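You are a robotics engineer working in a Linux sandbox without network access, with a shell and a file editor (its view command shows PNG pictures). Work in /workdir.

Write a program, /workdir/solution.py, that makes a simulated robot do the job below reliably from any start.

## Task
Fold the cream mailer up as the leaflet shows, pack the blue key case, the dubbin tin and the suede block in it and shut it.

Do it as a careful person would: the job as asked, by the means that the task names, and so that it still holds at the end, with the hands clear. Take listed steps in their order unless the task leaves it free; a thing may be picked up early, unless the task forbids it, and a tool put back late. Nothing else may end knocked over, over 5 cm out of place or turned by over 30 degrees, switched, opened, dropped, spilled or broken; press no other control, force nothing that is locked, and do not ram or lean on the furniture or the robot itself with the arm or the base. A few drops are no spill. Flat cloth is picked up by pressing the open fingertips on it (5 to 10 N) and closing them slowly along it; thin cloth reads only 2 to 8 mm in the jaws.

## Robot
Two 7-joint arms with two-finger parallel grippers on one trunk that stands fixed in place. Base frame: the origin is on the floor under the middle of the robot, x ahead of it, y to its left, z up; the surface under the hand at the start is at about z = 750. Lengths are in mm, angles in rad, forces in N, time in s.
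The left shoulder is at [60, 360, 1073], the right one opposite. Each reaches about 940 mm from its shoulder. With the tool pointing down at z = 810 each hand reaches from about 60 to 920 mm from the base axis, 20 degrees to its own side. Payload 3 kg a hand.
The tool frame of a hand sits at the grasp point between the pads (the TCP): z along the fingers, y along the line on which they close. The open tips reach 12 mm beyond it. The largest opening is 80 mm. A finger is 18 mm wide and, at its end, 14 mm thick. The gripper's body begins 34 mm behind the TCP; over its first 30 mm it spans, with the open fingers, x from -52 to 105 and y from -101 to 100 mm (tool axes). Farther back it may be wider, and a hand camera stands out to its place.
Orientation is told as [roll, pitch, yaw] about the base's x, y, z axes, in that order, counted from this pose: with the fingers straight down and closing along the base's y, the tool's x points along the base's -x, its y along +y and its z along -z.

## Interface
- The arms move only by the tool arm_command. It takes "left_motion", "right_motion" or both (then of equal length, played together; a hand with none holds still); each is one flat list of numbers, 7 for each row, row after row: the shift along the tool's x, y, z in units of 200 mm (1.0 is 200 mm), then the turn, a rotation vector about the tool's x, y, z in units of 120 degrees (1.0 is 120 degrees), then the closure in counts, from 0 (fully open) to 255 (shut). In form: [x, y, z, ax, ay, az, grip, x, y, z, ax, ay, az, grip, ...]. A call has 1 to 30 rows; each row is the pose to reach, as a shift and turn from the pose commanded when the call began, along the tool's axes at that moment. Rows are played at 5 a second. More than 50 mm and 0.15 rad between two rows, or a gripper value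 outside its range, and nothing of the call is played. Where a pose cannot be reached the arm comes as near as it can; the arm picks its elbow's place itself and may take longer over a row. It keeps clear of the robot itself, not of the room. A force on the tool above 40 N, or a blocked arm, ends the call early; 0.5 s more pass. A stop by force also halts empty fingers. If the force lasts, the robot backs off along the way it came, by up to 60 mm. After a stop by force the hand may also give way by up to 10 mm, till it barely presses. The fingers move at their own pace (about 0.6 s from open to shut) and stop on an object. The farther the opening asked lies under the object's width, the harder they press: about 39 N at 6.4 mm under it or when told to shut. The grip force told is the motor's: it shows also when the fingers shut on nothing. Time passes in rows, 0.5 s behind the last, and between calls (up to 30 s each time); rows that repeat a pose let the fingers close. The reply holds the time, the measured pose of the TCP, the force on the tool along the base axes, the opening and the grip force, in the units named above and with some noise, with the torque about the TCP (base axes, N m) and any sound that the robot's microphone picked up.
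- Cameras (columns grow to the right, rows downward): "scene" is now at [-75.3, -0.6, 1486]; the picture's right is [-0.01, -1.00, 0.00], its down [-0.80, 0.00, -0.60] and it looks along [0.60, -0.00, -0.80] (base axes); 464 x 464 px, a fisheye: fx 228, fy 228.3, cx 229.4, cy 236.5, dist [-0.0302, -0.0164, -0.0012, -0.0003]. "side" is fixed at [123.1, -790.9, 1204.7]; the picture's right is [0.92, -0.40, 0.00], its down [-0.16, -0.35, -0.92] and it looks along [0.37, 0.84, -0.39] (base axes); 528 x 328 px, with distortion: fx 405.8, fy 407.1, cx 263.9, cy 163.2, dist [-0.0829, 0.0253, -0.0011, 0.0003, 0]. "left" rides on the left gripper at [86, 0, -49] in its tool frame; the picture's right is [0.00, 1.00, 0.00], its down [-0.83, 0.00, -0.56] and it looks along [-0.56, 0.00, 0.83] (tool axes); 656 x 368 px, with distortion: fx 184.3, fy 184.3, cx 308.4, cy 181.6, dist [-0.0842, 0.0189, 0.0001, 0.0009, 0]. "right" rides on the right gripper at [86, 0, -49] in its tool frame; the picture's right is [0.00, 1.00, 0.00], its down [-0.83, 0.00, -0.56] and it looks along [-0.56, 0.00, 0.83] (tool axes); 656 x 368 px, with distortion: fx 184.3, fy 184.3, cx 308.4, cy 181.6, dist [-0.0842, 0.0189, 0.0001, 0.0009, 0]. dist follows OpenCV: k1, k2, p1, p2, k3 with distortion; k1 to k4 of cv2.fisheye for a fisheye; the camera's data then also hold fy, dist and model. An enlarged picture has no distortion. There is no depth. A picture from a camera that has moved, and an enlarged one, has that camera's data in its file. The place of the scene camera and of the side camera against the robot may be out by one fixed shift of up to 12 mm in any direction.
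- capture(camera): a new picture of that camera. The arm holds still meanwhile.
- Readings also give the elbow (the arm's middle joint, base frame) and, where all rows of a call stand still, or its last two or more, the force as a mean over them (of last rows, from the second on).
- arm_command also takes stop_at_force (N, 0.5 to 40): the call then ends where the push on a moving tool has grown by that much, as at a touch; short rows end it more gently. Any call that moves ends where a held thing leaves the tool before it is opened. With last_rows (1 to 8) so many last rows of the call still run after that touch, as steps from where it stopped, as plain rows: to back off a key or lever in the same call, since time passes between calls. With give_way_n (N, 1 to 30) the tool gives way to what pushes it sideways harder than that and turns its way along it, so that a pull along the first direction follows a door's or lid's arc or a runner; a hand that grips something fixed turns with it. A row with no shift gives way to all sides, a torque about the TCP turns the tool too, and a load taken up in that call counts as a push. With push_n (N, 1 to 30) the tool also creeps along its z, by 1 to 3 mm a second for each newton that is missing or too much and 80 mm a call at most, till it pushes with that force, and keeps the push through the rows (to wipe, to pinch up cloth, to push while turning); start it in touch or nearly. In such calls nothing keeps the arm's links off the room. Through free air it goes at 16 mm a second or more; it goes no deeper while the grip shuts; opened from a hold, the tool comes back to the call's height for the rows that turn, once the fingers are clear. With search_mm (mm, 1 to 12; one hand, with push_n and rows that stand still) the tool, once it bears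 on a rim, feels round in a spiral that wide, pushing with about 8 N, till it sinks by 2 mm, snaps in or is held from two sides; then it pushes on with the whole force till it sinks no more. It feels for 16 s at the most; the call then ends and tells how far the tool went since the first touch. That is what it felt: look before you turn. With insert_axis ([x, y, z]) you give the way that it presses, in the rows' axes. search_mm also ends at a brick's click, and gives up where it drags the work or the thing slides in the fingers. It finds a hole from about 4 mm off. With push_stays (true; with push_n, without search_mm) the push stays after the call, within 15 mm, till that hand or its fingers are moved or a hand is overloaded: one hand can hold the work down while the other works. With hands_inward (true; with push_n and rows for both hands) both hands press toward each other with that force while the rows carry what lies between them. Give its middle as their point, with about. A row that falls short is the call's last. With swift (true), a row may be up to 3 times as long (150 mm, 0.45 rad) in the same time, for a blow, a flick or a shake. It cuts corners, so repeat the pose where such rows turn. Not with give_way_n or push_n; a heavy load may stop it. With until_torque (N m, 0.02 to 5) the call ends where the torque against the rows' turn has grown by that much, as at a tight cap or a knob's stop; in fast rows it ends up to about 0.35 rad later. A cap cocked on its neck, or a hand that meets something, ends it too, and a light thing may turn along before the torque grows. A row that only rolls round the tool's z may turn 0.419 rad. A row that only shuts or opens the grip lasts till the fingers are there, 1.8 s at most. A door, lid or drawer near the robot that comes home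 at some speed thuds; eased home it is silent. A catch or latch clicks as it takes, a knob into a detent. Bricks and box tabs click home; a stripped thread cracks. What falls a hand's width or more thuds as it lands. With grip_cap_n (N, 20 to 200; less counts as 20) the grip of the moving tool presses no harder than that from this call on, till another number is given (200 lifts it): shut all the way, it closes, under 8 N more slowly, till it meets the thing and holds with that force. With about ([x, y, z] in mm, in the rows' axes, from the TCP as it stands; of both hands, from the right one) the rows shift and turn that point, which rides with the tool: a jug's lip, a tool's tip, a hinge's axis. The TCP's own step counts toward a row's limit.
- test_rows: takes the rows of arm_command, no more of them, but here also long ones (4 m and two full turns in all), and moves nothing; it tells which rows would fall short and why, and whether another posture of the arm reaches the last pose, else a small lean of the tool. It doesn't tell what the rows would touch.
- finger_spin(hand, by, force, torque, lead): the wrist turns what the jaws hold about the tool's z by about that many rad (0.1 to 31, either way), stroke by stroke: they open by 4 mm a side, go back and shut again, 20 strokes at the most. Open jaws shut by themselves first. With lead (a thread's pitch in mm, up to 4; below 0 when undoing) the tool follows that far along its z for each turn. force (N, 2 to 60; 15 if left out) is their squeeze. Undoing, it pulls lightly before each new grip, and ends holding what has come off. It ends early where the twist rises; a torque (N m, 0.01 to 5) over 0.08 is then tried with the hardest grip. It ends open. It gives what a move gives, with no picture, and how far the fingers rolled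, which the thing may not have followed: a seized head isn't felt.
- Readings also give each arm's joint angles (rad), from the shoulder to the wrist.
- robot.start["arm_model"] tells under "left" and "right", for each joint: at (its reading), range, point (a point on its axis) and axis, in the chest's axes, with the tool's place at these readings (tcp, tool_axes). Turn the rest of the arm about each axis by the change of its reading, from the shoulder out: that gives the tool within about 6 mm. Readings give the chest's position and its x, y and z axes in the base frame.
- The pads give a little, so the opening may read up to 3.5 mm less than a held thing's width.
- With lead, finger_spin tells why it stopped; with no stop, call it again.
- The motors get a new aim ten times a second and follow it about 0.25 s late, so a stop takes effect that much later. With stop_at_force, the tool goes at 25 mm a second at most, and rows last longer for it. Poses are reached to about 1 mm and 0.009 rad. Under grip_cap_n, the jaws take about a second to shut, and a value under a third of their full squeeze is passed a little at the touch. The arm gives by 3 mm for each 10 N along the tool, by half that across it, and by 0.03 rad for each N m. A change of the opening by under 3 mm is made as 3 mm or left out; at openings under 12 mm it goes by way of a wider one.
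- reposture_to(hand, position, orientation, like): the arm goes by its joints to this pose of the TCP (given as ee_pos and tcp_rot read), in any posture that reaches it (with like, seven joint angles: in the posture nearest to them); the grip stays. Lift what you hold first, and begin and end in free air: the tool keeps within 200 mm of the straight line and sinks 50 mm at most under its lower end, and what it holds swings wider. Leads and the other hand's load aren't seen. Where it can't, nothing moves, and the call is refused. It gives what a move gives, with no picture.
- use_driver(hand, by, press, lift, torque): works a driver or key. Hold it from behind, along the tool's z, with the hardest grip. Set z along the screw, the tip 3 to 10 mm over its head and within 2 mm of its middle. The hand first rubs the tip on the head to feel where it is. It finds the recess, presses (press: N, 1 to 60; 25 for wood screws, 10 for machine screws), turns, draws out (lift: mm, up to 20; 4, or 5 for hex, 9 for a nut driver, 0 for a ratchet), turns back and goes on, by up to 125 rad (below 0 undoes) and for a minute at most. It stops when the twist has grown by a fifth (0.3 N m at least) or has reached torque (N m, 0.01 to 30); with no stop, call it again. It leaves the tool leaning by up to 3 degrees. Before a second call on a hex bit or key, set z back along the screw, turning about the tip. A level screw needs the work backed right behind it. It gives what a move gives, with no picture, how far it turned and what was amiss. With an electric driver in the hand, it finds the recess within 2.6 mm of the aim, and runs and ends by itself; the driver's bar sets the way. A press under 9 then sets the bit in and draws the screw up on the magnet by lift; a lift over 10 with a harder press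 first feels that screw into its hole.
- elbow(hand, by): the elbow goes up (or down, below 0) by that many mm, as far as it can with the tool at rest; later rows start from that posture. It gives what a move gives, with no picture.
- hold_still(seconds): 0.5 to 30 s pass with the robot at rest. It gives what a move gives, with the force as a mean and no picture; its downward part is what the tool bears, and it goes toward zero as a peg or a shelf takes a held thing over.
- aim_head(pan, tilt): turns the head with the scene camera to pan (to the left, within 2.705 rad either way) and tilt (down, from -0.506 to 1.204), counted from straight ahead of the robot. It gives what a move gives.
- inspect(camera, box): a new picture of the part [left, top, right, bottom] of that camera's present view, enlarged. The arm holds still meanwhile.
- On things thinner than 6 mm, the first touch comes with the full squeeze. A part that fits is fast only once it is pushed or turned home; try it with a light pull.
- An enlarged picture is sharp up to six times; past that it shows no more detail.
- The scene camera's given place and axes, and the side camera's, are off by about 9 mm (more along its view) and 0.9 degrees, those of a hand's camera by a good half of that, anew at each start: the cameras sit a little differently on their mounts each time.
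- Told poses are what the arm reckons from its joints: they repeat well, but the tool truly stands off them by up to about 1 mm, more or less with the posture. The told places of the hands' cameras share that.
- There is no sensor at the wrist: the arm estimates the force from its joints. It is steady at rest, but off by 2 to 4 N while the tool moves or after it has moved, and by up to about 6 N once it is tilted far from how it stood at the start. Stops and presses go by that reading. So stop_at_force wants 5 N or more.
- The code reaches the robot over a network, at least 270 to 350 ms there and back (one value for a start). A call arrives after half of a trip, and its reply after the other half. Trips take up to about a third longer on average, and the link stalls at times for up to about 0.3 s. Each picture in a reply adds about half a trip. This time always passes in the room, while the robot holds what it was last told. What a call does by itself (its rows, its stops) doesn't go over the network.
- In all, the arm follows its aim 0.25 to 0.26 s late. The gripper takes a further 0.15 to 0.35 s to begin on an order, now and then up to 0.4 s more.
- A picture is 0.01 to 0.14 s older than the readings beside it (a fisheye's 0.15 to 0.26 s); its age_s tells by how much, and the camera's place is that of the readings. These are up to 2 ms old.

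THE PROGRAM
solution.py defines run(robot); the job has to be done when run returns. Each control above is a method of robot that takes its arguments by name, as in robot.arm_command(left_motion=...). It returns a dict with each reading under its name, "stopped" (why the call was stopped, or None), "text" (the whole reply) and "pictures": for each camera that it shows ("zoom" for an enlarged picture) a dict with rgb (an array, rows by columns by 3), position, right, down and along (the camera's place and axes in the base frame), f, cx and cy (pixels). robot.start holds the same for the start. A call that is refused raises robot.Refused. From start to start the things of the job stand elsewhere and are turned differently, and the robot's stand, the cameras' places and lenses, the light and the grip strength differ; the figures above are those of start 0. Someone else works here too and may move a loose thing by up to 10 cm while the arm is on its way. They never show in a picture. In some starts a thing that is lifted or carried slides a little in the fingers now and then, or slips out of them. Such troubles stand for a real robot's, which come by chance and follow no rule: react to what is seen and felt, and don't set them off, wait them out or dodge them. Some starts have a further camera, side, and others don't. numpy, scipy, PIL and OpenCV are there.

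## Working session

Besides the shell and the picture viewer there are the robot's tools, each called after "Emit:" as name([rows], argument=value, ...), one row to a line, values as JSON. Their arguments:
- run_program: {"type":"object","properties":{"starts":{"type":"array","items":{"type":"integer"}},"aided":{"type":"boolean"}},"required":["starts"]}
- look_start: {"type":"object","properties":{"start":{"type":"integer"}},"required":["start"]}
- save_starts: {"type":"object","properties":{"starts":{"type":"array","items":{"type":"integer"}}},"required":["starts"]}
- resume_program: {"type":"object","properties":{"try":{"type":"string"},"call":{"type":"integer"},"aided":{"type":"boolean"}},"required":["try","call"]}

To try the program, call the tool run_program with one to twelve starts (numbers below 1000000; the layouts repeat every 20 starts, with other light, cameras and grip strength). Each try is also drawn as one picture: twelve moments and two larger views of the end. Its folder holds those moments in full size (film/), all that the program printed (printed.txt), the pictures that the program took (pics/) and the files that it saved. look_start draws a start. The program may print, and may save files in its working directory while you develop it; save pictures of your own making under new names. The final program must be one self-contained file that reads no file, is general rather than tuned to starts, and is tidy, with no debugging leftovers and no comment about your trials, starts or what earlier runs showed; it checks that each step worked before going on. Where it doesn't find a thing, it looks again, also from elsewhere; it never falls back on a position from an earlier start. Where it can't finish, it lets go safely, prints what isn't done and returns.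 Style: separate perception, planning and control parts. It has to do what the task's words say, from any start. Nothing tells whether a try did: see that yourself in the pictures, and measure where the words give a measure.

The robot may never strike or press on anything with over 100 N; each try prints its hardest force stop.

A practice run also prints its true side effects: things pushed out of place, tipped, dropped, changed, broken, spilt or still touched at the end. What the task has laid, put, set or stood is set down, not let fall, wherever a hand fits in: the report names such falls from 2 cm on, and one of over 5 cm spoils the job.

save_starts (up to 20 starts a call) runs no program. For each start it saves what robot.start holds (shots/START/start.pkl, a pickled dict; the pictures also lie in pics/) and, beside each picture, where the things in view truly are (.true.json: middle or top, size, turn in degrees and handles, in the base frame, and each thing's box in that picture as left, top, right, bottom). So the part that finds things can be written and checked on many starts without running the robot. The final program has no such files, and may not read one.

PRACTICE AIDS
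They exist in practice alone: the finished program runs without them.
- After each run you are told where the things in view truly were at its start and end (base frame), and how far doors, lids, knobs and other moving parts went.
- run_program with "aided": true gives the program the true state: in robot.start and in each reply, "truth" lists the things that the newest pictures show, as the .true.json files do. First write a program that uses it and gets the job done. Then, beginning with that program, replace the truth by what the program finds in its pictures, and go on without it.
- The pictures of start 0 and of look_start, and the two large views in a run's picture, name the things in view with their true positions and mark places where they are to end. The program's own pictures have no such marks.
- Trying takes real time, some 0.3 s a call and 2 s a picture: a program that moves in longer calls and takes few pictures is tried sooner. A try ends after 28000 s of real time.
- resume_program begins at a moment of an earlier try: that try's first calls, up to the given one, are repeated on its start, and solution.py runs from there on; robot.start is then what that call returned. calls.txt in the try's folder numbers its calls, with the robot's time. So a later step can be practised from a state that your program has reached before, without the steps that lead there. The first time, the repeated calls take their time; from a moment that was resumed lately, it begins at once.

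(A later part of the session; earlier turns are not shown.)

```bash
cd /workdir; cat dev/lib.py dev/ops2.py dev/e9.py
```

```text
import numpy as np, cv2, time
from scipy.spatial.transform import Rotation as Rot
np.set_printoptions(precision=1, suppress=True, linewidth=200)
D=np.radians
R0=np.diag([-1.,1,-1])
TIP=12.0
def rx(a): return Rot.from_rotvec([D(a),0,0]).as_matrix()
def ry(a): return Rot.from_rotvec([0,D(a),0]).as_matrix()
def rz(a): return Rot.from_rotvec([0,0,D(a)]).as_matrix()
def ori(az,lean=0,side=0): return rz(az)@ry(-lean)@rx(side)@np.diag([1.,-1,-1])
def rpy2R(e): return Rot.from_euler('xyz',e).as_matrix()@R0
def R2rpy(R): return Rot.from_matrix(R@R0).as_euler('xyz')
def counts(w): return float(np.clip(255*(1-w/80),0,255))
def cproj(c,P):
    d=np.asarray(P,float)-c['position']; x=d@c['right']; y=d@c['down']; z=d@c['along']
    fy=c.get('fy',c['f'])
    if c.get('model')=='fisheye':
        r=np.hypot(x,y); th=np.arctan2(r,z); k=c['dist']; t=th*(1+k[0]*th**2+k[1]*th**4+k[2]*th**6+k[3]*th**8)
        return np.stack([c['cx']+c['f']*t*x/r,c['cy']+fy*t*y/r],-1)
    x=x/z;y=y/z
    if 'dist' in c:
        k1,k2,p1,p2,k3=c['dist']; r2=x*x+y*y; s=1+k1*r2+k2*r2**2+k3*r2**3
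        x,y=x*s+2*p1*x*y+p2*(r2+2*x*x),y*s+p1*(r2+2*y*y)+2*p2*x*y
    return np.stack([c['cx']+c['f']*x,c['cy']+fy*y],-1)
PARTS={'':(0,0),'back wall':(0,87),'front wall':(0,-86.7),'lid':(0,172.2),'tuck flap':(0,254),
 'left inner wall':(-191.1,0),'right inner wall':(191.1,0),'left outer wall':(-124.1,0),'right outer wall':(124.1,0),
 'left wall top':(-157.6,0),'right wall top':(157.6,0),'left lid wing':(-104.6,173),'right lid wing':(104.6,173),
 'left back ear':(-115,85.5),'right back ear':(115,85.5),'left front ear':(-115,-85.5),'right front ear':(115,-85.5)}
SHORT={'back wall':'B','front wall':'F','lid':'L','tuck flap':'T','left inner wall':'lI','right inner wall':'rI','left outer wall':'lO','right outer wall':'rO','left wall top':'lT','right wall top':'rT','left lid wing':'lW','right lid wing':'rW','left back ear':'lb','right back ear':'rb','left front ear':'lf','right front ear':'rf'}
class Bot:
    def __init__(s,robot):
        s.r=robot; s.last=robot.start; s.cmd={}; s.g={}; s.cams=dict(robot.start.get('pictures',{}))
        for h in ('left','right'): s.sync(h); s.g[h]=s.last[h+'_grip_width']
        s.o=np.array([0,0,750.]); s.M=np.eye(3); s.th={}
        s.note(s.last)
    def note(s,r):
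        s.last=r
        s.fresh={t['name'].replace('cream mailer','').strip():t for t in r.get('truth',[])}
        s.th.update(s.fresh)
        return r
    def sync(s,h): s.cmd[h]=(np.array(s.last[h+'_ee_pos'],float),rpy2R(s.last[h+'_tcp_rot']))
    def frame_flat(s):
        A=np.array([PARTS[n] for n in s.fresh if n in PARTS]);B=np.array([s.fresh[n]['centre'][:2] for n in s.fresh if n in PARTS])
        a=A-A.mean(0);b=B-B.mean(0); y=np.degrees(np.arctan2((a[:,0]*b[:,1]-a[:,1]*b[:,0]).sum(),(a*b).sum()))
        s.M=rz(y); s.o=np.r_[B.mean(0)-s.M[:2,:2]@A.mean(0),750]; s.yaw=y
        print('frame',s.o,round(y,2))
    def frame(s):
        PV={'back wall':(0,56.5),'front wall':(0,-56.5),'left outer wall':(-93.2,0),'right outer wall':(93.2,0)}
        m=s.fresh['']; A=[(0,0)]+[PV[n] for n in PV if n in s.fresh]; B=[m['centre'][:2]]+[s.fresh[n]['pivot'][:2] for n in PV if n in s.fresh]
        A=np.array(A,float);B=np.array(B,float);a=A-A.mean(0);b=B-B.mean(0)
        y=m['yaw']
        if len(A)>3:
            y2=np.degrees(np.arctan2((a[:,0]*b[:,1]-a[:,1]*b[:,0]).sum(),(a*b).sum())); y+=np.clip((y2-y+180)%360-180,-.5,.5)*.6
        s.M=rz(y); s.o=np.r_[B.mean(0)-s.M[:2,:2]@A.mean(0),750]; s.yaw=y
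        print('frame',s.o,round(y,2))
    def P(s,p,R,off=(0,0,TIP)):
        "pose whose tool point off stands at p (mailer frame)"
        Rw=s.M@R; return (s.o+s.M@np.array(p,float)-Rw@np.array(off,float),Rw)
    def tip(s,h):
        R=rpy2R(s.last[h+'_tcp_rot']); return s.M.T@(np.array(s.last[h+'_ee_pos'])+R[:,2]*TIP-s.o)
    def go(s,h,pose,like=None):
        kw={} if like is None else dict(like=like)
        s.note(s.r.reposture_to(hand=h,position=[float(v) for v in pose[0]],orientation=[float(v) for v in R2rpy(pose[1])],**kw)); s.sync(h)
    def path(s,h,wps,v,w):
        rows=[];p0,Ra=s.cmd[h];g=s.g[h]
        for wp in wps:
            if isinstance(wp,(int,float)): g=wp; rows.append((p0,Ra,g)); continue
            p1,Rb=wp[:2]
            if len(wp)>2: g=wp[2]
            rv=Rot.from_matrix(Ra.T@Rb).as_rotvec()
            n=max(1,int(np.ceil(max(np.linalg.norm(p1-p0)/(v/5),np.linalg.norm(rv)/(w/5))-1e-6)))
            for i in range(1,n+1): rows.append((p0+(p1-p0)*i/n,Ra@Rot.from_rotvec(rv*i/n).as_matrix(),g))
            p0,Ra=p1,Rb
        return rows
    def move(s,left=None,right=None,v=200,w=0.7,**kw):
        rows={h:s.path(h,x,v,w) for h,x in (('left',left),('right',right)) if x}
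        n=max(map(len,rows.values()))
        for h in rows: rows[h]+=[rows[h][-1]]*(n-len(rows[h]))
        i=0
        while i<n:
            a={}
            for h in rows:
                p0,Ra=s.cmd[h]; a[h+'_motion']=[float(x) for p,R,g in rows[h][i:i+30] for x in (*(Ra.T@(p-p0)/200),*(Rot.from_matrix(Ra.T@R).as_rotvec()/D(120)),counts(g))]
            r=s.note(s.r.arm_command(**a,**kw))
            for h in rows:
                p,R,g=rows[h][i:i+30][-1]; s.cmd[h]=(p,R); s.g[h]=g
                e=np.linalg.norm(p-r[h+'_ee_pos'])
                if r['stopped'] or 'push_n' in kw or h+' hand out of reach' in r['text']:
                    if not (kw.get('stop_at_force') or 'push_n' in kw): print('  !!',h,'err %.1f'%e,(r['stopped'] or '')[:60],[l[40:200] for l in r['text'].split('\n') if 'reach' in l or 'leant' in l])
                    s.sync(h)
            if r['stopped'] and 'held thing' in r['stopped'] and not getattr(s,'load',0):
                i+=max(1,int(r['stopped'].split('row ')[1].split()[0])-1); continue
            if r['stopped'] and not kw.get('stop_at_force') and getattr(s,'strict',1): s.show('STOP'); raise SystemExit('stop')
            if r['stopped']: return r
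            if 'out of reach' in r['text']: raise SystemExit('reach')
            i+=30
        return r
    def F(s,h): return s.M.T@np.array(s.last[h+'_contact_force'])
    def show(s,tag='',hands='lr'):
        f=s.fresh; m=f.get('')
        v=lambda a:'['+' '.join('%.1f'%x for x in a)+']'; vi=lambda a:'('+' '.join('%.0f'%x for x in a)+')'
        ms='' if not m else '%s y%d t%s'%(vi(s.M.T@(np.array(m['centre'])-s.o)),m['yaw'],m['tilt'])
        ex=[l for l in s.last['text'].split('\n') if 'sound' in l or 'hear' in l or 'click' in l or 'leant' in l]
        print('%.0f %s:'%(s.last.get('time_s',0),tag),ms,' '.join('%s=%d'%(SHORT[n],f[n]['now']) for n in SHORT if n in f and abs(f[n]['now'])>0.6),'|',*[h[0].upper()+v(s.tip(h))+vi(s.F(h)) for h in ('left','right') if h[0] in hands],*ex)
    def snap(s,cam='side',at=(0,0,30),r=200,tag=''):
        if cam not in s.cams or cam in s.cmd: s.cams[cam]=s.r.capture(camera=cam)['pictures'][cam]
        c=s.cams[cam]; P=s.o+s.M@np.array(at,float); u,v=cproj(c,P); H,W=c['rgb'].shape[:2]
        k=c['f']*r/np.linalg.norm(P-c['position']); kv=k*H/W
        last=s.last; u=np.clip(u,5,W-5); v=np.clip(v,5,H-5)
        s.note(s.r.inspect(camera=cam,box=[int(max(0,u-k)),int(max(0,v-kv)),int(min(W,u+k)),int(min(H,v+kv))]))
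        if 'left_ee_pos' not in s.last: s.last=last
        s.show(tag)
def both(**k): return k
def at(b,h,p,R,w=None,off=(0,0,12)):
    q=b.P(p,R,off); return q if w is None else q+(w,)
def up(b,h,dz=90):
    p,R=b.cmd[h]; return (p+[0,0,dz],R)
def joints(b):
    print('   q',*[np.degrees(b.last[h+'_joint angles']).round().astype(int) for h in ('left','right')])
def press(b,h,p,az,lean=-8,w=70,depth=6,z0=70):
    R=ori(az,lean); off=(8*np.sign(-lean),0,12)
    b.move(**{h:[b.P((*p,z0),R)+(w,),b.P((*p,9),R,off)]})
    b.move(**{h:[b.P((*p,z),R,off) for z in (6,4.5,3,1.5,3-depth/2-1,3-depth)]}); b.show('press',h[0])
def carry(b,h,xy,yaw,v=25):
    "take the blank along to a new place"
    p,R=b.cmd[h]; pl=b.M.T@(p-b.o); Rl=b.M.T@R; d=(yaw-b.yaw+180)%360-180
    n=int((abs(D(d))*(np.hypot(*pl[:2])+40)+np.linalg.norm(np.array(xy)-b.o[:2]))/(v/5))+1; w=[]
    for k in np.r_[.25,.75,np.arange(1.5,n,1),n]/n:
        M=rz(b.yaw+d*k); o=b.o+k*np.r_[np.array(xy)-b.o[:2],0]; w.append((o+M@pl,M@Rl))
    b.move(**{h:w}); b.o,b.M,b.yaw=o,M,yaw; b.show('carried',h[0])
def ang(b,n): return b.th[n]['now']
def pry(b,h,H,az,L,camaz,t0,tilt,z0=60,depth=6,more=2,gap=6,a=15):
    "one finger holds the parent panel, the other one's pad lifts the flap by its edge"
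    sg=1 if (camaz-az)%360==270 else -1
    u=np.array([np.cos(D(az)),np.sin(D(az)),0]); H=np.array([*H,0.])
    R=lambda t: ori(camaz,0,t*sg)
    e=L*np.cos(D(t0)); w0=min(80,e+a+3)
    fl=lambda r,z,t: b.P(H+u*(e+r)+[0,0,z],R(t),(0,-sg*w0/2,12))
    b.move(**{h:[fl(gap,z0,-3.5)+(w0,),fl(gap,7,-3.5)]},grip_cap_n=200)
    b.move(**{h:[fl(gap,z,-3.5) for z in (4.5,3,1.8,.6)]+[fl(r,.6,-3.5) for r in (4,2,0,-1.5)]+[fl(-1.5,z,t) for z,t in((.3,-2.5),(0,-1.5),(-depth/3,-.7),(-2*depth/3,0),(-depth,0))]})
    f=b.F(h)[2]
    if f<21: p,R1=b.cmd[h]; b.move(**{h:[(p-[0,0,(23-f)/2.3],R1)]*2})
    b.show('down',h[0])
    p,R1=b.cmd[h]; b.move(**{h:[(p-[0,0,.05*k],R1,w0-5) for k in range(1,5)]},grip_cap_n=20); w=b.last[h+'_grip_width']; b.show('shut %.1f %.1f %.1f'%(w0,w,b.last[h+'_finger_force']),h[0])
    off=np.array([0,sg*(w/2+11),9]); p,R1=b.cmd[h]; piv=b.M.T@(p+R1@off-b.o)
    at=lambda t: b.P(piv-[0,0,more*min(t/20,1)],R(t),off)+(w-(4 if t<10 else 7 if t<22 else 10 if t<30 else 13),)
    b.move(**{h:[at(t) for t in (2,5,8,12,16,20,24,28,32,36) if t<=tilt]}); w=b.last[h+'_grip_width']; b.show('tilt %d w %.1f %.1f'%(tilt,w,b.last[h+'_finger_force']),h[0])
    p,R1=b.cmd[h]
    b.move(**{h:[(p+[0,0,2],R1,w+3),(p+[0,0,8],R1),(p+[0,0,14],R1),fl(gap+2,45,0)+(w0,)]},grip_cap_n=200); b.show('off',h[0])
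def e3(a): return np.array([0,np.cos(D(a)),np.sin(D(a))])
def chain(B,L,T,s):
    "point s along the outer face of back wall, lid and tuck flap"
    p=np.array([0,56.5,1.5]); a=0
    for l,t in ((60.8,B),(110,L),(1e9,T)):
        a+=t; d=min(l,s); p=p+d*e3(a); s-=d
        if s<=0: return p+1.5*e3(a-90)
def back(b,h,t0,x=-40):
    w=44
    edge=chain(0,0,t0,224.8)[1]
    rear=lambda p,w,t=0,hh=0: b.P(p,ori(0,0,t),(0,-w/2,12-hh))+(w,)
    b.move(**{h:[rear((x,edge+7,60),w+14,-2),rear((x,edge+7,6),w+14,-2)]})
    b.move(**{h:[rear((x,edge+7,z),w+14,-2) for z in (3,1.2)]+[rear((x,edge-3,1.2),w+14,-2)]}); b.show('under',h[0])
    b.move(**{h:[rear((x,edge-9,3),w+14,0)]+[rear(chain(B,min(10,B+4),t0+6,209)+[x,0,0],w if B>4 else w+14,0,17.5) for B in (0,3,6,10,15,22,30,38,45,52,60,68,75)]}); b.show('B75',h[0])
    b.move(**{h:[rear(chain(B,10,t0+5,s)+[x,0,0],w,t) for B,t,s in ((85,-5,196),(95,-15,196),(105,-28,198),(112,-37,200),(118,-42,200))]}); b.show('B118',h[0])
    front=lambda p,t: b.P(p,ori(0,0,t),(0,12,12))+(0,)
    b.move(**{h:[rear(chain(118,10,t0+5,200)+[x,0,0],w,-42) for w in (33,22,11,0,0,0)]}); b.show('closed',h[0])
    b.move(**{h:[front(chain(B,L,0,s)+[xx,0,0],t) for B,L,s,t,xx in ((118,8,165,-42,x),(120,6,125,-42,-30),(124,3,85,-38,0),(130,0,54,-28,20))]},v=120); b.show('B130',h[0])
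    for B in (138,144,150,155):
        b.move(**{h:[front(chain(B,0,0,53)+[20,0,0],-20)]*2},v=12); b.show('B%d'%B,h[0])
        if b.F(h)[2]>24: break
    b.move(**{h:[front(chain(B,0,0,s)+[20,0,0],t) for B,s,t in ((135,53,-25),(115,55,-40),(95,60,-52))]+[front((20,130,110),-40),front((150,150,200),0)]},v=120); b.show('rel',h[0])
def fpt(t,r): return np.array([0,-56.5,1.5])+r*e3(180-t)+1.5*e3(270-t)
def front(b,h,t0,x=35):
    P=lambda p,lean,hh=0: b.P(p+np.array([x,0,0]),ori(-90,lean),(-9,0,12-hh))+(0,)
    E=fpt(t0,60.3)
    b.move(**{h:[P(E+[0,-12,80],-10,15),P(E+[0,-8,0],-15,15)]})
    for ts in ((t0,t0+5,t0+12,t0+20,t0+30),(65,75)):
        b.move(**{h:[P(fpt(t,60.3),-15,np.interp(t,[t0,70],[15,11])) for t in ts]},v=80); b.show('F%d'%ts[-1],h[0])
    b.move(**{h:[P(fpt(t,50),np.interp(t,[90,130],[-15,0])) for t in (85,95,105,115,123,130)]},v=80); b.show('F130',h[0])
    for t in (138,144,150,155):
        b.move(**{h:[P(fpt(t,52),0)]*2},v=12); b.show('F%d'%t,h[0])
        if b.F(h)[2]>24: break
    b.move(**{h:[P(fpt(t,52),0) for t in (130,110,90)]+[P(fpt(70,52)+[0,-8,0],0),P(fpt(70,52)+[0,-8,60],0)]},v=100); b.show('rel',h[0])
def run(robot):
    b=Bot(robot); b.o[:2]=476,-3;b.M=rz(-90); b.g.update(left=55,right=55)
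    b.move(right=[b.P((220,-30,150),ori(-90)),b.P((220,40,150),ori(180,80))],left=[b.P((-150,-50,140),ori(-135))]); b.snap('scene',at=(0,0,30),r=150); b.frame()
    holdF(b,'left',1,89); b.snap('scene',at=(30,50,120),r=150)
    wing(b,'right',1); b.snap('side',at=(0,50,120),r=150)
    b.move(left=[50,50,50]); b.move(left=[b.P((-110,-56,130),mo(-1,0,-30)),b.P((-200,-30,150),ori(-90)),b.P((-220,40,150),ori(0,80))])
    b.snap('scene',at=(-30,50,120),r=150)
    wing(b,'left',-1); unwing(b,'left',-1); b.snap('scene',at=(0,50,140),r=150)
    b.move(left=[b.P((-200,20,270),ori(-90)),b.P((-100,60,280),ori(180))])
    flap(b,'left',lidpt(109.7)+[-30,0,0],e3(88.7),e3(178.7),rx(-25)@ori(180),21,135,25,25)
    b.move(left=[vee(b,0,T,-25) for T in (135,125,112,112,112)]); b.snap('side',at=(0,50,120),r=150)
    unwing(b,'right',1); b.snap('scene',at=(0,30,100),r=150)
    for Ls in ((5,10,15,20,25,30),(38,46,54,60),(66,72)):
        b.move(left=[vee(b,L,112,L-25) for L in Ls],v=80); b.show('L%d'%Ls[-1],'l')
    b.snap('side',at=(0,0,70),r=150)
    b.move(left=[vee(b,L,112,phi,extra=ex) for L,phi,ex in ((72,47,10),(73,44,22),(76,38,26),(80,32,26),(85,28,26),(89,25,26),(92,25,26),(93,25,26))],v=60); b.show('L92','l')
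    b.move(left=[up(b,'left',10),up(b,'left',100)]); b.snap('side',at=(0,0,50),r=150); robot.hold_still(seconds=5); b.snap('scene',at=(0,0,50),r=150)
```

```bash
cd /workdir; cat dev/ops3.py dev/ops4.py; cat dev/e4.py dev/e5.py dev/e6.py dev/e7.py dev/e8.py dev/t_survey.py
```

```text
def item(b,n):
    t=b.th[n]; return np.array(t['centre'][:2]),t['yaw']
def park(b,h,n,xy):
    c,y=item(b,n); az=(y-180+90)%180+90 if n!='dubbin tin' else 180
    R=ori(az); W=lambda p,z,w:(np.array([*p,750+z+12.]),R,w)
    b.move(**{h:[W(c,90,76),W(c,20,76),W(c,3,76),0]},grip_cap_n=20)
    b.move(**{h:[W(c,60,0),W(xy,60,0),W(xy,15,0),W(xy,3.5,0),76,W(xy,120,76)]})
def hook(b,h,x,t0,camaz=0):
    sg=1 if camaz==0 else -1; R=ori(camaz)
    def at(t,r,w=None):
        k=(18+3*np.cos(D(t)))/np.tan(D(t))+3*np.sin(D(t)); w=k if w is None else w
        return b.P(fpt(t,r)+[x,0,0],R,(0,sg*w/2,12-18))+(w,)
    w0=62; E=fpt(t0,60.3)
    fr=lambda y,z,w: b.P((x,y,z),R,(0,sg*w/2,12))+(w,)
    b.move(**{h:[fr(E[1]-6,60,w0),fr(E[1]-6,10,w0),fr(E[1]-6,4.5,w0)]},grip_cap_n=20)
    b.move(**{h:[fr(E[1]+8,4.5,48)]*3}); b.show('hooked',h[0])
    for ts in ((35,45),(58,75)):
        b.move(**{h:[at(t,46) for t in ts for _ in (0,1)]}); b.show('hook %d w %.1f f %.1f'%(ts[-1],b.last[h+'_grip_width'],b.last[h+'_finger_force']),h[0])
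    b.move(**{h:[at(90,46)[:2]+(0,)]*4+[at(90,39)[:2]]}); b.show('pinch w %.1f f %.1f'%(b.last[h+'_grip_width'],b.last[h+'_finger_force']),h[0])
def carry(b,h,xy,yaw,v=120,lift=2):
    p,R=b.cmd[h]; pl=b.M.T@(p-b.o); Rl=b.M.T@R; d=(yaw-b.yaw+180)%360-180
    n=int((abs(D(d))*250+np.linalg.norm(np.array(xy)-b.o[:2]))/(v/5))+1; w=[]
    for k in np.r_[0,.3,np.arange(1,n),n-.3,n]/n:
        M=rz(b.yaw+d*k); o=b.o+k*np.r_[np.array(xy)-b.o[:2],0]; w.append((o+M@pl+[0,0,lift],M@Rl))
    b.move(**{h:w+[(o+M@pl,M@Rl)]}); b.o,b.M,b.yaw=o,M,yaw; b.show('carried',h[0])
def overF(b,h,x):
    R=ori(0); w=36
    P=lambda t,r: b.P(fpt(t,r)+[x,0,0],R,(0,w/2,12))+(w,)
    b.move(**{h:[P(t,r) for t,r in ((70,40),(85,48),(95,50),(105,50),(115,50),(123,50),(130,50))]},v=80); b.show('F130',h[0])
    for t in (138,144,149,153):
        b.move(**{h:[P(t,50)]*2},v=15); b.show('F%d'%t,h[0])
        if b.F(h)[2]>20: break
    b.move(**{h:[P(t,50) for t in (130,110,90,70)]+[b.P((x,-70,110),R)]},v=100); b.show('rel',h[0])
def pinchF(b,h,x,t,camaz=0,lean=0,zt=30):
    R=ori(camaz,lean); P=lambda t,r,w: b.P(fpt(t,r)+[x,0,0]+1.5*e3(90-t),R)+(w,)
    b.move(**{h:[P(t,110,50),P(t,zt+15,50),P((t+90)/2,zt,50),P(90,zt,0),0]},grip_cap_n=20); b.show('pinchF w %.1f'%b.last[h+'_grip_width'],h[0])
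def letgo(b,h,w=40,dz=100):
    b.move(**{h:[w,up(b,h,dz)]})
def turnF(b,h,ts):
    "turn the pinched front wall about its crease"
    p,R=b.cmd[h]; H=b.o+b.M@[0,-56.5,1.5]; w=[]
    for t in ts:
        Q=b.M@rx(90-t)@b.M.T; w.append((H+Q@(p-H),Q@R))
    b.move(**{h:w}); b.show('turnF %d'%ts[-1],h[0])
def overF(b,h,x,t0):
    w=30
    P=lambda t,r,dz=0: b.P(fpt(t,r)+[x,0,dz],ori(0,0,max(0,min(33,97-t))),(0,w/2,12))+(w,)
    b.move(**{h:[P(t0-8,52,40),P(t0-8,52)]})
    b.move(**{h:[P(t,52) for t in (t0,t0+8,75,85,95,105,115,123,130)]},v=80); b.show('F130',h[0])
    for t in (138,144,150,155):
        b.move(**{h:[P(t,52)]*2},v=15); b.show('F%d'%t,h[0])
        if b.F(h)[2]>12: break
    b.move(**{h:[P(t,52) for t in (130,110,97)]+[b.P((x,-62,60),ori(0)),b.P((x,-62,110),ori(0))]},v=100); b.show('rel',h[0])
def mo(s,az,lean=0,side=0): return ori(az,lean,side) if s>0 else ori(180-az,lean,-side)
def earpt(t,a,r,hh,front):
    "outer face of a right ear whose wall stands at t"
    e=e3(t); n=e3(t+90); ex=np.array([1.,0,0]); d=np.cos(D(a))*ex+np.sin(D(a))*n; o=np.sin(D(a))*ex-np.cos(D(a))*n
    p=np.array([90,56.5,1.5])+hh*e+r*d+1.5*o
    return p*[1,-1,1] if front else p
BE=[(-5,18,-28,2,40,29),(25,0,-29,0,40,29),(55,-17,-30,-2,40,29),(85,-35,-26,-6,40,32),(100,-48,-20,-8,40,35),(115,-60,-15,-7,40,36),(130,-70,-12,-5,40,36),(145,-82,-11,-3,40,36),(160,-90,-12,-6,40,35)]
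def backear(b,h,s,tB,amax=155):
    T=np.array(BE,float); w=76
    def P(a,d=(0,0,0)):
        az,lean,side,r,hh=[np.interp(a,T[:,0],T[:,i]) for i in range(1,6)]
        return b.P((earpt(tB,a,r,hh,0)+d)*[s,1,1],mo(s,az,lean,side),(-8,-s*w/2,9))+(w,)
    b.move(**{h:[P(-5,(55,8,90)),P(-5,(35,8,4)),P(-5,(0,7,0))]}); b.show('be0',h[0])
    for As in ((-5,10,25,40,55,70,85),(100,115,130),(140,148,amax)):
        b.move(**{h:[P(a) for a in As]},v=100); b.show('be%d'%As[-1],h[0])
    b.move(**{h:[P(140),P(125),P(110),P(100,(0,-5,10)),P(100,(0,-10,50))]}); b.show('be off',h[0])
def frontear(b,h,s,tF,amax=160):
    def P(a,d=(0,0,0)):
        lean=np.interp(a,[0,45,100],[-22,-18,0]); side=np.interp(a,[0,45,100,140],[0,-25,-26,-14])
        k=np.array([np.clip(np.sin(D(a))*4,-1,1)*14,-np.clip(np.cos(D(a))*4,-1,1)*9])
        return b.P((earpt(76,a,40,np.interp(a,[0,90],[24,28]),1)+d)*[s,1,1],mo(s,-90,lean,side),(k[1],s*k[0],8))+(0,)
    b.move(**{h:[P(0,(0,-25,80)),P(0,(0,-14,0))]}); b.show('fe0',h[0])
    for As in ((0,15,30,45),(60,75,90),(105,120,135),(150,amax)):
        b.move(**{h:[P(a) for a in As]},v=100); b.show('fe%d'%As[-1],h[0])
    b.move(**{h:[P(a) for a in (140,120,100,85)]+[P(80,(6,0,50))]}); b.show('fe off',h[0])
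def wallpt(O,T,I,r):
    "outer face of the right inner wall"
    e=lambda a:np.array([np.cos(D(a)),0,np.sin(D(a))])
    return np.array([93.2,0,1.5])+61*e(O)+6.8*e(O+T)+r*e(O+T+I)+1.5*e(O+T+I-90)
def holdF(b,h,s,t,x=-60,lean=-30,zt=36):
    R=mo(-s,0,lean); P=lambda t,r,w,d=0: b.P(fpt(t,r)+[s*(x-d*.5),0,d]+1.5*e3(90-t),R)+(w,)
    b.move(**{h:[P(t,zt,50,90),P(t,zt,50,25),P((t+90)/2,zt,50),P(90,zt,0),0,0,0]},grip_cap_n=200); b.show('holdF w %.1f'%b.last[h+'_grip_width'],h[0])

def roll(b,h,g,s,y=-10,stop=None):
    p0,R0_=b.cmd[g]; H=b.o+b.M@[-93*s,0,0]
    def tip(r): Q=b.M@ry(-r*s)@b.M.T; return (H+Q@(p0-H),Q@R0_)
    def P(p,tilt,off,w): return b.P((np.array(p)+[0,y,0])*[s,1,1],mo(s,-90,0,-tilt),(0,s*off[0],12-off[1]))+(w,)
    ramp=lambda p: P(p,42,(16,12),0)
    b.move(**{g:[tip(r) for r in (4,8,12)],h:[ramp((235,0,110)),ramp((235,0,66))]}); b.show('tipped')
    b.move(**{h:[ramp((212,0,64))]}); b.show('under')
    b.move(**{g:[tip(r) for r in (9,6,3,0)],h:[ramp((x,0,64)) for x in (210,208,205,201)]}); b.show('level')
    b.move(**{h:[ramp(wallpt(*a,57.5)) for a in ((35,4,3),(45,5,4),(53,6,5))]+[P(wallpt(*a,45),t,(14,0),0) for a,t in (((65,6,5),42),((78,6,5),38),((90,8,6),32))]},v=120); b.show('O up')
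    b.move(**{h:[P(wallpt(*a,45),t,(14+w/2,0),w) for a,t,w in (((90,15,8),28,16),((90,22,10),25,32),((90,30,10),22,48),((90,45,10),20,52),((90,60,10),17,52),((90,72,10),14,52))]},v=120); b.show('top')
    if stop: stop()
    for A in ((((90,88,12),37,8,52),((90,90,25),39,3,48),((90,90,40),40,0,41)),(((90,90,55),40,0,33),((90,90,70),40,0,24),((90,90,80),40,0,17))):
        b.move(**{h:[P(wallpt(*a,r),t,(w/2,0),w) for a,r,t,w in A for _ in (0,1)]},grip_cap_n=20); b.show('I %d w %.1f f %.1f'%(A[-1][0][2],b.last[h+'_grip_width'],b.last[h+'_finger_force']))
        if stop: stop()
    b.move(**{h:[P((89.7,0,22),0,(0,0),0)]*8}); b.show('shut w %.1f f %.1f'%(b.last[h+'_grip_width'],b.last[h+'_finger_force']))
def eartop(t,a,r=38):
    "top edge of the right back ear"
    return earpt(t,a,r,56.5-(r-26)*14/24,0)-1.5*np.array([1,0,0])
def squareB(b,h,s,tB,a):
    R=mo(s,-90,-20); P=lambda t,dz: b.P((eartop(t,a)+[0,0,dz])*[s,1,1],R)+(0,)
    b.move(**{h:[P(tB,50),P(tB,8)]})
    b.move(**{h:[P(tB,3),P(tB,0),P(tB+3,-1.5)]+[P(t,-2) for t in np.linspace(tB+7,96,5)]+[P(96,-2)]},v=60); b.show('sq')
    b.move(**{h:[P(90,2),P(84,6),P(84,40)]}); b.show('sq off')
def wallP(b,s,y=-10):
    return lambda p,tilt,off,w: b.P((np.array(p)+[0,y,0])*[s,1,1],mo(s,-90,0,-tilt),(0,s*off[0],12-off[1]))+(w,)
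def raiseO(b,h,g,s,back=True):
    p0,R0_=b.cmd[g]; H=b.o+b.M@[-93*s,0,0]; P=wallP(b,s)
    def tip(r): Q=b.M@ry(-r*s)@b.M.T; return (H+Q@(p0-H),Q@R0_)
    ramp=lambda p: P(p,42,(16,12),0)
    b.move(**{g:[tip(r) for r in (4,8,12)],h:[ramp((235,0,110)),ramp((235,0,66))]}); b.show('tipped')
    b.move(**{h:[ramp((212,0,64))]})
    b.move(**{g:[tip(r) for r in (9,6,3,0)],h:[ramp((x,0,64)) for x in (210,208,205,201)]})
    W=[ramp(wallpt(*a,57.5)) for a in ((35,4,3),(45,5,4),(53,6,5))]+[P(wallpt(*a,45),t,(14,0),0) for a,t in (((65,6,5),42),((78,6,5),38),((90,8,6),32))]
    b.move(**{h:W},v=120); b.show('O up')
    if back: b.move(**{h:W[-2:2:-1]+[P(wallpt(a,0,0,45),42,(14,0),0) for a in (55,42,35)]},v=150); b.show('O back')
def vpress(b,g,s,lean=86):
    "hold both ears of the side -s down"
    R=mo(s,0,lean); P=lambda z,w,x=-88: b.P((x*s,0,z),R,(-9,0,12))+(w,)
    b.move(**{g:[P(85,62,-140),P(70,62,-100),P(66,62)]}); f0=b.F(g)[2]; b.show('v0')
    b.move(**{g:[P(z,w) for z,w in ((62,62),(60,60),(58.5,52),(57,44),(55.5,36),(54,28),(52.5,20),(52,16),(52,16),(52,16))]}); b.show('v1')
    for z in (51,50,49,48,47,46):
        if b.F(g)[2]-f0>12: break
        b.move(**{g:[P(z,16)]*2}); b.show('v%d'%z)
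def rollI(b,h,s,again=True):
    P=wallP(b,s); sh=lambda t:b.show('%s w %.1f f %.1f'%(t,b.last[h+'_grip_width'],b.last[h+'_finger_force']))
    if again: b.move(**{h:[P(wallpt(*a,45),t,(14,0),0) for a,t in (((45,0,0),42),((60,0,0),42),((75,3,2),38),((90,8,6),32))]},v=120); b.show('O up')
    b.move(**{h:[P(wallpt(*a,45),t,(14+w/2,0),w) for a,t,w in (((90,15,8),28,16),((90,22,10),25,32),((90,30,10),22,48),((90,45,10),20,52),((90,60,10),17,52),((90,72,10),14,52))]},v=120); b.show('top')
    for A in ((((90,88,12),37,8,52),((90,90,25),39,3,48),((90,90,40),40,0,41)),(((90,90,55),40,0,33),((90,90,70),40,0,24),((90,90,80),40,0,17))):
        b.move(**{h:[P(wallpt(*a,r),t,(w/2,0),w) for a,r,t,w in A for _ in (0,1)]},grip_cap_n=200); sh('I %d'%A[-1][0][2])
    b.move(**{h:[P((89.8,0,22),0,(0,0),9.5)]*3}); sh('shut')
    for z in (19,16,14,12,10,8):
        b.move(**{h:[P((89.8,0,z),0,(0,0),9.5)]*2}); sh('z%d'%z)
        if b.F(h)[2]>22: break
    b.move(**{h:[P((89.8,0,20),0,(0,0),9.5),30,30,30]}); b.show('open')
    b.move(**{h:[up(b,h,70)]}); b.show('up')
def vpress(b,g,s,lean=88):
    "hold both ears of the side -s down"
    R=mo(s,0,lean); P=lambda z,w,x=-88: b.P((x*s,0,z),R,(-9,0,12))+(w,)
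    b.move(**{g:[P(85,80,-140),P(72,80,-100),P(67,80)]}); f0=b.F(g)[2]; b.show('v0')
    b.move(**{g:[P(z,w) for z,w in ((64,80),(62,80),(61,72),(60,64),(59,56),(58,48),(57,40),(56.5,40),(56.5,40))]}); b.show('v1')
    b.move(**{g:[P(z,w) for z,w in ((60,40),(64,40),(65,68),(65,68),(65,68),(62,68),(60.5,68),(59.5,62),(58.5,56),(57.5,50),(56.5,44),(56.5,44),(56.5,44))]}); b.show('v2')
    for z in (55.5,54.5,53.5):
        if b.F(g)[2]-f0>9: break
        b.move(**{g:[P(z,44)]*2}); b.show('v%d'%z)
def vpress(b,g,s,lean=87):
    "hold both ears of the side -s down"
    R=mo(s,0,lean); P=lambda z,w,x=-88: b.P((x*s,0,z),R,(-9,0,12))+(w,)
    b.move(**{g:[P(85,80,-140),P(72,80,-100),P(67,80)]}); f0=b.F(g)[2]
    b.move(**{g:[P(z,w) for z,w in ((64,80),(62,80),(61,72),(60,64),(59,56),(58,48),(57,40),(56.5,40),(56.5,40))]}); b.show('v1')
    for z in (55.5,54.5,53.5):
        if b.F(g)[2]-f0>9: break
        b.move(**{g:[P(z,40)]*2}); b.show('v%d'%z)
def rollI(b,h,s,again=True):
    P=wallP(b,s); S='right ' if s>0 else 'left '
    def sh(t):
        a=[ang(b,S+n) for n in ('outer wall','wall top','inner wall')]; c=np.cumsum(D(a)); 
        print('%.0f'%b.last['time_s'],t,'w %.1f f %.1f'%(b.last[h+'_grip_width'],b.last[h+'_finger_force']),a,'tab %.1f %.1f'%(93.2+np.cos(c)@[61,6.8,60.4],1.5+np.sin(c)@[61,6.8,60.4]),b.tip(h),b.F(h).round())
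    if again: b.move(**{h:[P(wallpt(*a,45),t,(14,0),0) for a,t in (((45,0,0),42),((60,0,0),42),((75,3,2),38),((90,8,6),32))]},v=120)
    W=[P(wallpt(*a,45),t,(14+w/2,0),w) for a,t,w in (((90,15,8),28,16),((90,22,10),25,32),((90,30,10),22,48),((90,45,10),20,52),((90,60,10),17,52),((90,72,10),14,52))]
    b.move(**{h:W},v=120); sh('top')
    def inner(T,I,r,t):
        Q=wallpt(90,T,I,r); w=(95.2-Q[0]-18*min(0,np.sin(D(t))))/np.cos(D(t)); return P(Q,t,(w/2,0),w)
    b.move(**{h:[inner(*a) for a in ((88,12,37,8),(94,22,39,2),(96,34,40,-4),(96,46,40,-8),(96,56,40,-8),(96,62,40,-8)) for _ in (0,1)]},grip_cap_n=200); sh('jam')
    outer=lambda w,t,c: P((94.7,0,45.5),t,(-w/2,18),c)
    b.move(**{h:[outer(w,t,c) for w,t,c in ((23,-8,18),(21,-6,15),(19,-4,12),(17,-2,12),(15,0,7),(13,1,7),(11,1,3),(9.4,0,3),(9.4,0,3),(9.4,0,3))]}); sh('swept')
    for k in range(3):
        b.move(**{h:[P((89.8,0,26),0,(0,0),15)]*3+[P((89.8,0,z),0,(0,0),15) for z in (23,21,20)]}); sh('down')
        b.move(**{h:[P((89.8,0,20),0,(0,0),3)]*5}); sh('pinch')
        if b.last[h+'_grip_width']>10.5: continue
        b.move(**{h:[P((89.8,0,z),0,(0,0),3) for z in (18,16,14,12,10,10)]}); sh('z10')
        for z in (8,6):
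            if b.F(h)[2]>28: break
            b.move(**{h:[P((89.8,0,z),0,(0,0),3)]*2}); sh('z%d'%z)
        if b.tip(h)[2]<18.7: break
    b.move(**{h:[P((89.8,0,20),0,(0,0),3),50,50,50]}); b.move(**{h:[P((89.8,0,30),0,(0,0),50),P((100,-10,110),0,(0,0),50)]}); sh('off')
def pack(b,h,n,xy):
    c,y=item(b,n); az=(y-180+90)%180+90 if n!='dubbin tin' else 180
    R=ori(az); W=lambda p,z,w:(np.array([*p,750+z+12.]),R,w)
    b.move(**{h:[W(c,110,76),W(c,20,76),W(c,6,76),0,0,0,0]},grip_cap_n=200); w=b.last[h+'_grip_width']; b.show('got w %.1f'%w,h[0])
    Q=lambda z,w,l=0: b.P((*xy,z),ori(-90,l))+(w,)
    b.move(**{h:[W(c,100,0),Q(95,0,-8),Q(50,0,-8),Q(25,0),Q(21,0)]}); b.show('in',h[0])
    b.move(**{h:[w+6]*3+[Q(50,w+6,-8),Q(100,w+6,-8)]}); b.show('out',h[0])
def flap(b,h,H,e,n,R,a0,amax,r=27,beta=0):
    "fold a flap of the lid with the leading finger, ending astride its crease"
    sg=np.sign(R[:,1]@n); face=lambda a,r: H+r*(np.cos(D(a))*e+np.sin(D(a))*n)+1.5*(np.sin(D(a))*e-np.cos(D(a))*n)
    sw=90+beta
    def P(a,w,d=0):
        k=14 if a<sw else 0
        return b.P(face(a,r+k*np.cos(D(beta)))+d,R,(0,sg*(w/2+k),12))+(w,)
    wd=lambda a: ((face(a,r)-H)@n+1.5)/np.cos(D(beta))
    b.move(**{h:[P(a0,0,60*e-16*n),P(a0,0,-16*n)]}); b.show('flap0',h[0])
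    b.move(**{h:[P(a,w) for a,w in ((a0,0),(a0+10,10),(a0+22,20),(a0+35,30),(65,38),(78,38),(88,38))]},v=80); b.show('flap88',h[0])
    A=[a for a in (100,112,124,135,146,157,168,175) if a<=amax]
    b.move(**{h:[P(a,max(0,wd(a)+np.interp(a,[120,150],[6,0]))) for a in A+A[-1:]*3]},v=80); b.show('flap%d w %.1f f %.1f'%(A[-1],b.last[h+'_grip_width'],b.last[h+'_finger_force']),h[0])
    return P,wd
def lidpt(s,L=0,B=88.7): return np.array([0,56.5,1.5])+60.8*e3(B)+s*e3(B+L)
def wing(b,h,s):
    R=mo(s,180,80); return flap(b,h,lidpt(62)+[82*s,0,0],np.array([s,0,0.]),e3(178.7),R,0,175)
def unwing(b,h,s):
    p,R=b.cmd[h]; X=b.M@[s,0,0.]; Y=b.M@[0,1,0.]
    b.move(**{h:[(p-8*Y,R,25),(p-15*Y,R,42),(p-15*Y+20*X,R,42),(p-15*Y+90*X,R,42)]},v=120); b.show('unwing',h[0])
def vee(b,L,T,phi,x=-30,r=25,extra=0):
    "finger tips on lid and tuck flap"
    H=lidpt(109.7,L)+[x,0,0]; a=88.7+L; R=rx(phi)@ori(180); u=-R[:,1]
    Q=H+r*e3(a+T)+1.5*e3(a+T-90); w=((Q-H)@e3(a+90)+1.5)/(u@e3(a+90))
    return b.P(Q-w*u,R,(0,(w+extra)/2,12))+(w+extra,)
def pack(b,h,n,xy):
    for k in range(3):
        c,y=item(b,n); az=(y-180+90)%180+90 if n!='dubbin tin' else 180
        R=ori(az); W=lambda p,z,w:(np.array([*p,750+z+12.]),R,w)
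        b.move(**{h:[W(c,110,76),W(c,20,76),W(c,3,76),0,0,0,0]},grip_cap_n=200); w=b.last[h+'_grip_width']; b.show('got w %.1f f %.1f'%(w,b.last[h+'_finger_force']),h[0])
        Q=lambda z,w,l=0: b.P((*xy,z),ori(-90,l))+(w,)
        b.strict=0
        r=b.move(**{h:[W(c,10,0),W(c,95,0),Q(95,0,-8),Q(50,0,-8),Q(25,0),Q(10,0),Q(6.5,0)]},v=150); b.show('in',h[0]); b.strict=1
        if not r['stopped']: break
        b.move(**{h:[76,up(b,h,40)]}); b.snap(h,at=(0,0,0),r=900)
    b.move(**{h:[w+6]*3+[Q(50,w+6,-8),Q(100,w+6,-8)]}); b.show('out',h[0])
def pack(b,h,n,xy,sd=0):
    for k in range(3):
        c,y=item(b,n); az=(y-180+90)%180+90 if n!='dubbin tin' else 180
        R=ori(az); W=lambda p,z,w:(np.array([*p,750+z+12.]),R,w)
        b.move(**{h:[W(c,110,76),W(c,20,76),W(c,3.5,76),0,0,0,0]},grip_cap_n=200); w=b.last[h+'_grip_width']; b.show('got w %.1f f %.1f'%(w,b.last[h+'_finger_force']),h[0])
        Q=lambda z,w,l=0,k=1: b.P((xy[0]*k,xy[1],z),ori(-90,l,sd))+(w,)
        b.strict=0
        r=b.move(**{h:[W(c,10,0),W(c,95,0),Q(95,0,-8,.6),Q(65,0,-8,.6),Q(45,0,-4,.85),Q(26,0),Q(23.5,0)]},v=150); b.show('in',h[0]); b.strict=1
        if not r['stopped']: break
        b.move(**{h:[76,up(b,h,40)]}); b.snap(h,at=(0,0,0),r=900)
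    b.move(**{h:[w+5]*3+[Q(45,w+5,-4,.85),Q(65,w+5,-8,.6),Q(100,w+5,-8,.6)]}); b.show('out',h[0])
def pack(b,h,n,xy,sd=0):
    for k in range(3):
        c,y=item(b,n); az=(y-180+90)%180+90 if n!='dubbin tin' else 180
        R=ori(az); W=lambda p,z,w:(np.array([*p,750+z+12.]),R,w)
        l=b.M.T@(np.r_[c,750]-b.o); xs=np.sign(l[0])*max(abs(l[0]),250)
        b.move(**{h:[b.P((xs,-20,110),ori(-90)),W(c,110,76),W(c,20,76),W(c,3.5,76),0,0,0,0]},grip_cap_n=200); w=b.last[h+'_grip_width']; b.show('got w %.1f f %.1f'%(w,b.last[h+'_finger_force']),h[0])
        Q=lambda z,w,l=0,k=1: b.P((xy[0]*k,xy[1],z),ori(-90,l,sd))+(w,)
        b.strict=0
        r=b.move(**{h:[W(c,10,0),W(c,60,0),b.P((xs,-30,95),ori(-90))+(0,),b.P((xy[0],-30,95),ori(-90,-8))+(0,),Q(95,0,-8,.6),Q(65,0,-8,.6),Q(45,0,-4,.85),Q(26,0),Q(23.5,0)]},v=150); b.show('in',h[0]); b.strict=1
        if not r['stopped']: break
        b.move(**{h:[76,up(b,h,40)]}); b.snap(h,at=(0,0,0),r=900)
    b.move(**{h:[w+5]*3+[Q(45,w+5,-4,.85),Q(65,w+5,-8,.6),Q(100,w+5,-8,.6),b.P((0,-30,110),ori(-90,-8))]}); b.show('out',h[0])
def run(robot):
    b=Bot(robot); b.snap('scene',r=330); b.frame_flat(); b.snap('scene',at=(0,20,0),r=100)
    pry(b,'left',(35,-56.5),-90,60.3,0,80,60)
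    b.move(left=[80,80,up(b,'left',40),b.P((35,-200,150),ori(0))]); b.show('rel','l')
    b.snap('scene',at=(0,60,0),r=200); b.frame()
    b.snap('scene',at=(0,200,0),r=100)
    pry(b,'right',(0,227),90,54,0,80,54,depth=10)
    b.move(right=[80,80,up(b,'right',40),b.P((0,260,150),ori(0))]); b.show('rel','r')
def run(robot):
    b=Bot(robot); b.snap('scene',r=330); b.frame_flat(); 
    b.snap('scene',at=(0,20,0),r=100); b.frame()
    for i in range(4):
        t0=b.fresh['front wall']['now']
        pry(b,'left',(35,-56.5),-90,60.3,0,80,52 if i==0 else 30,t0=t0,z0=70,steps=((2,5,8,12),(16,20)) if i==0 else None)
        if i: b.snap('side',at=(35,-70,30),r=100) if 'side' in b.cams else 0
        unpry(b,'left'); b.move(left=[b.P((35,-90,75),ori(0))]); b.frame(); b.show('rel','l')
    b.move(left=[b.P((35,-200,150),ori(0))]); b.show('rel','l')
    b.snap('scene',at=(0,20,0),r=200)
def run(robot):
    b=Bot(robot); b.snap('scene',r=330); b.frame(); b.g['left']=35
    b.move(right=[b.P((150,200,150),ori(20)),b.P((170,110,60),ori(45,10))])
    b.snap('right',at=(35,-70,30),r=60)
    b.snap('scene',at=(35,-70,30),r=60)
    b.move(left=[80,80,up(b,'left',100)],right=[b.P((150,200,150),ori(20))])
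    b.move(left=[b.P((-50,-70,120),ori(0,0))+(40,)])
    b.move(right=[b.P((170,130,90),ori(45,25))])
    b.snap('right',at=(-50,-70,145),r=60)
    b.snap('scene',at=(-50,-70,145),r=60)
def run(robot):
    b=Bot(robot); b.snap('scene',r=330); b.frame_flat(); b.snap('scene',at=(0,20,0),r=100); b.frame()
    b.move(right=[b.P((200,0,220),ori(-45))],left=[b.P((-200,0,200),ori(-135))])
    press(b,'left',(-190,0),-180,-10,depth=3); carry(b,'left',(405,45),-90); b.move(left=[up(b,'left',10),up(b,'left',100)]); b.frame()
    for t in (24,32):
        pry(b,'right',(35,-56.5),-90,60.3,0,ang(b,'front wall'),t); b.frame()
    b.move(right=[b.P((100,100,120),ori(0))])
    press(b,'left',(-190,0),-180,-10,depth=3); carry(b,'left',(350,45),-90); b.move(left=[up(b,'left',10),up(b,'left',100)]); b.frame()
    b.snap('scene',at=(0,110,0),r=100)
    for t in (24,32):
        pry(b,'right',(-20,227),90,54,0,ang(b,'tuck flap'),t); b.frame()
    press(b,'left',(-210,0),-180,-20,depth=5)
    back(b,'right',ang(b,'tuck flap'))
def run(robot):
    b=Bot(robot); b.snap('scene',r=330); b.frame(); p,R=b.cmd['left']; b.cmd['left']=(p-[0,0,5],R)
    back(b,'right',20)
    b.snap('scene',at=(0,0,0),r=100); b.frame()
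    b.move(left=[up(b,'left',10),up(b,'left',40)])
    for (xy,yaw,v,dep,lean) in (((400,45),-90,10,3,0),((450,45),-90,25,3,0),((480,20),-90,10,5,0),((480,20),-105,20,4,0),((480,20),-90,40,4,0)):
        press(b,'left',(-190,0),-180,lean,depth=dep,z0=30); carry(b,'left',xy,yaw,v); b.move(left=[up(b,'left',10),up(b,'left',30)]); b.frame()
    press(b,'left',(-205,0),-180,-10,depth=5)
    b.move(right=[b.P((180,-50,200),ori(-45)),b.P((60,-120,160),ori(-90))+(0,)])
    front(b,'right',26)
    b.snap('side',at=(0,0,60),r=230)
import pickle,json,glob,time
exec(open('/workdir/src/a_geometry.py').read()+open('/workdir/src/b_perception.py').read())
for s in range(20):
    st=pickle.load(open(f'/workdir/shots/{s}/start.pkl','rb')); v=View('scene',st['pictures']['scene'])
    th={t['name']:t for fn in glob.glob(f'/workdir/shots/{s}/pics/*.true.json') for t in json.load(open(fn))['things']}
    t=time.time(); m,sc=find_flat_blank(v); b=find_bench(v,m); e=np.array([m.x,m.y])-th['cream mailer']['centre'][:2]
    out='%2d %.2f e(%3.0f %3.0f %2.0f) front %.0f y %.0f..%.0f foot %s depth %.0f'%(s,sc,*e,wrap(m.yaw-th['cream mailer']['yaw']),b.front,b.right,b.left,b.foot.round().astype(int).tolist(),b.foot_at(0)-b.front)
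    for n in THING_SIZE:
        f=find_thing(v,n,(520,0),600,m,b)
        out+=' NONE' if f is None else ' (%.0f %.0f %.0f)'%(*(np.array([f.x,f.y])-th[n]['centre'][:2]-e),(f.yaw-th[n]['yaw']+90)%180-90)
    print(out,'%.1fs'%(time.time()-t))
```

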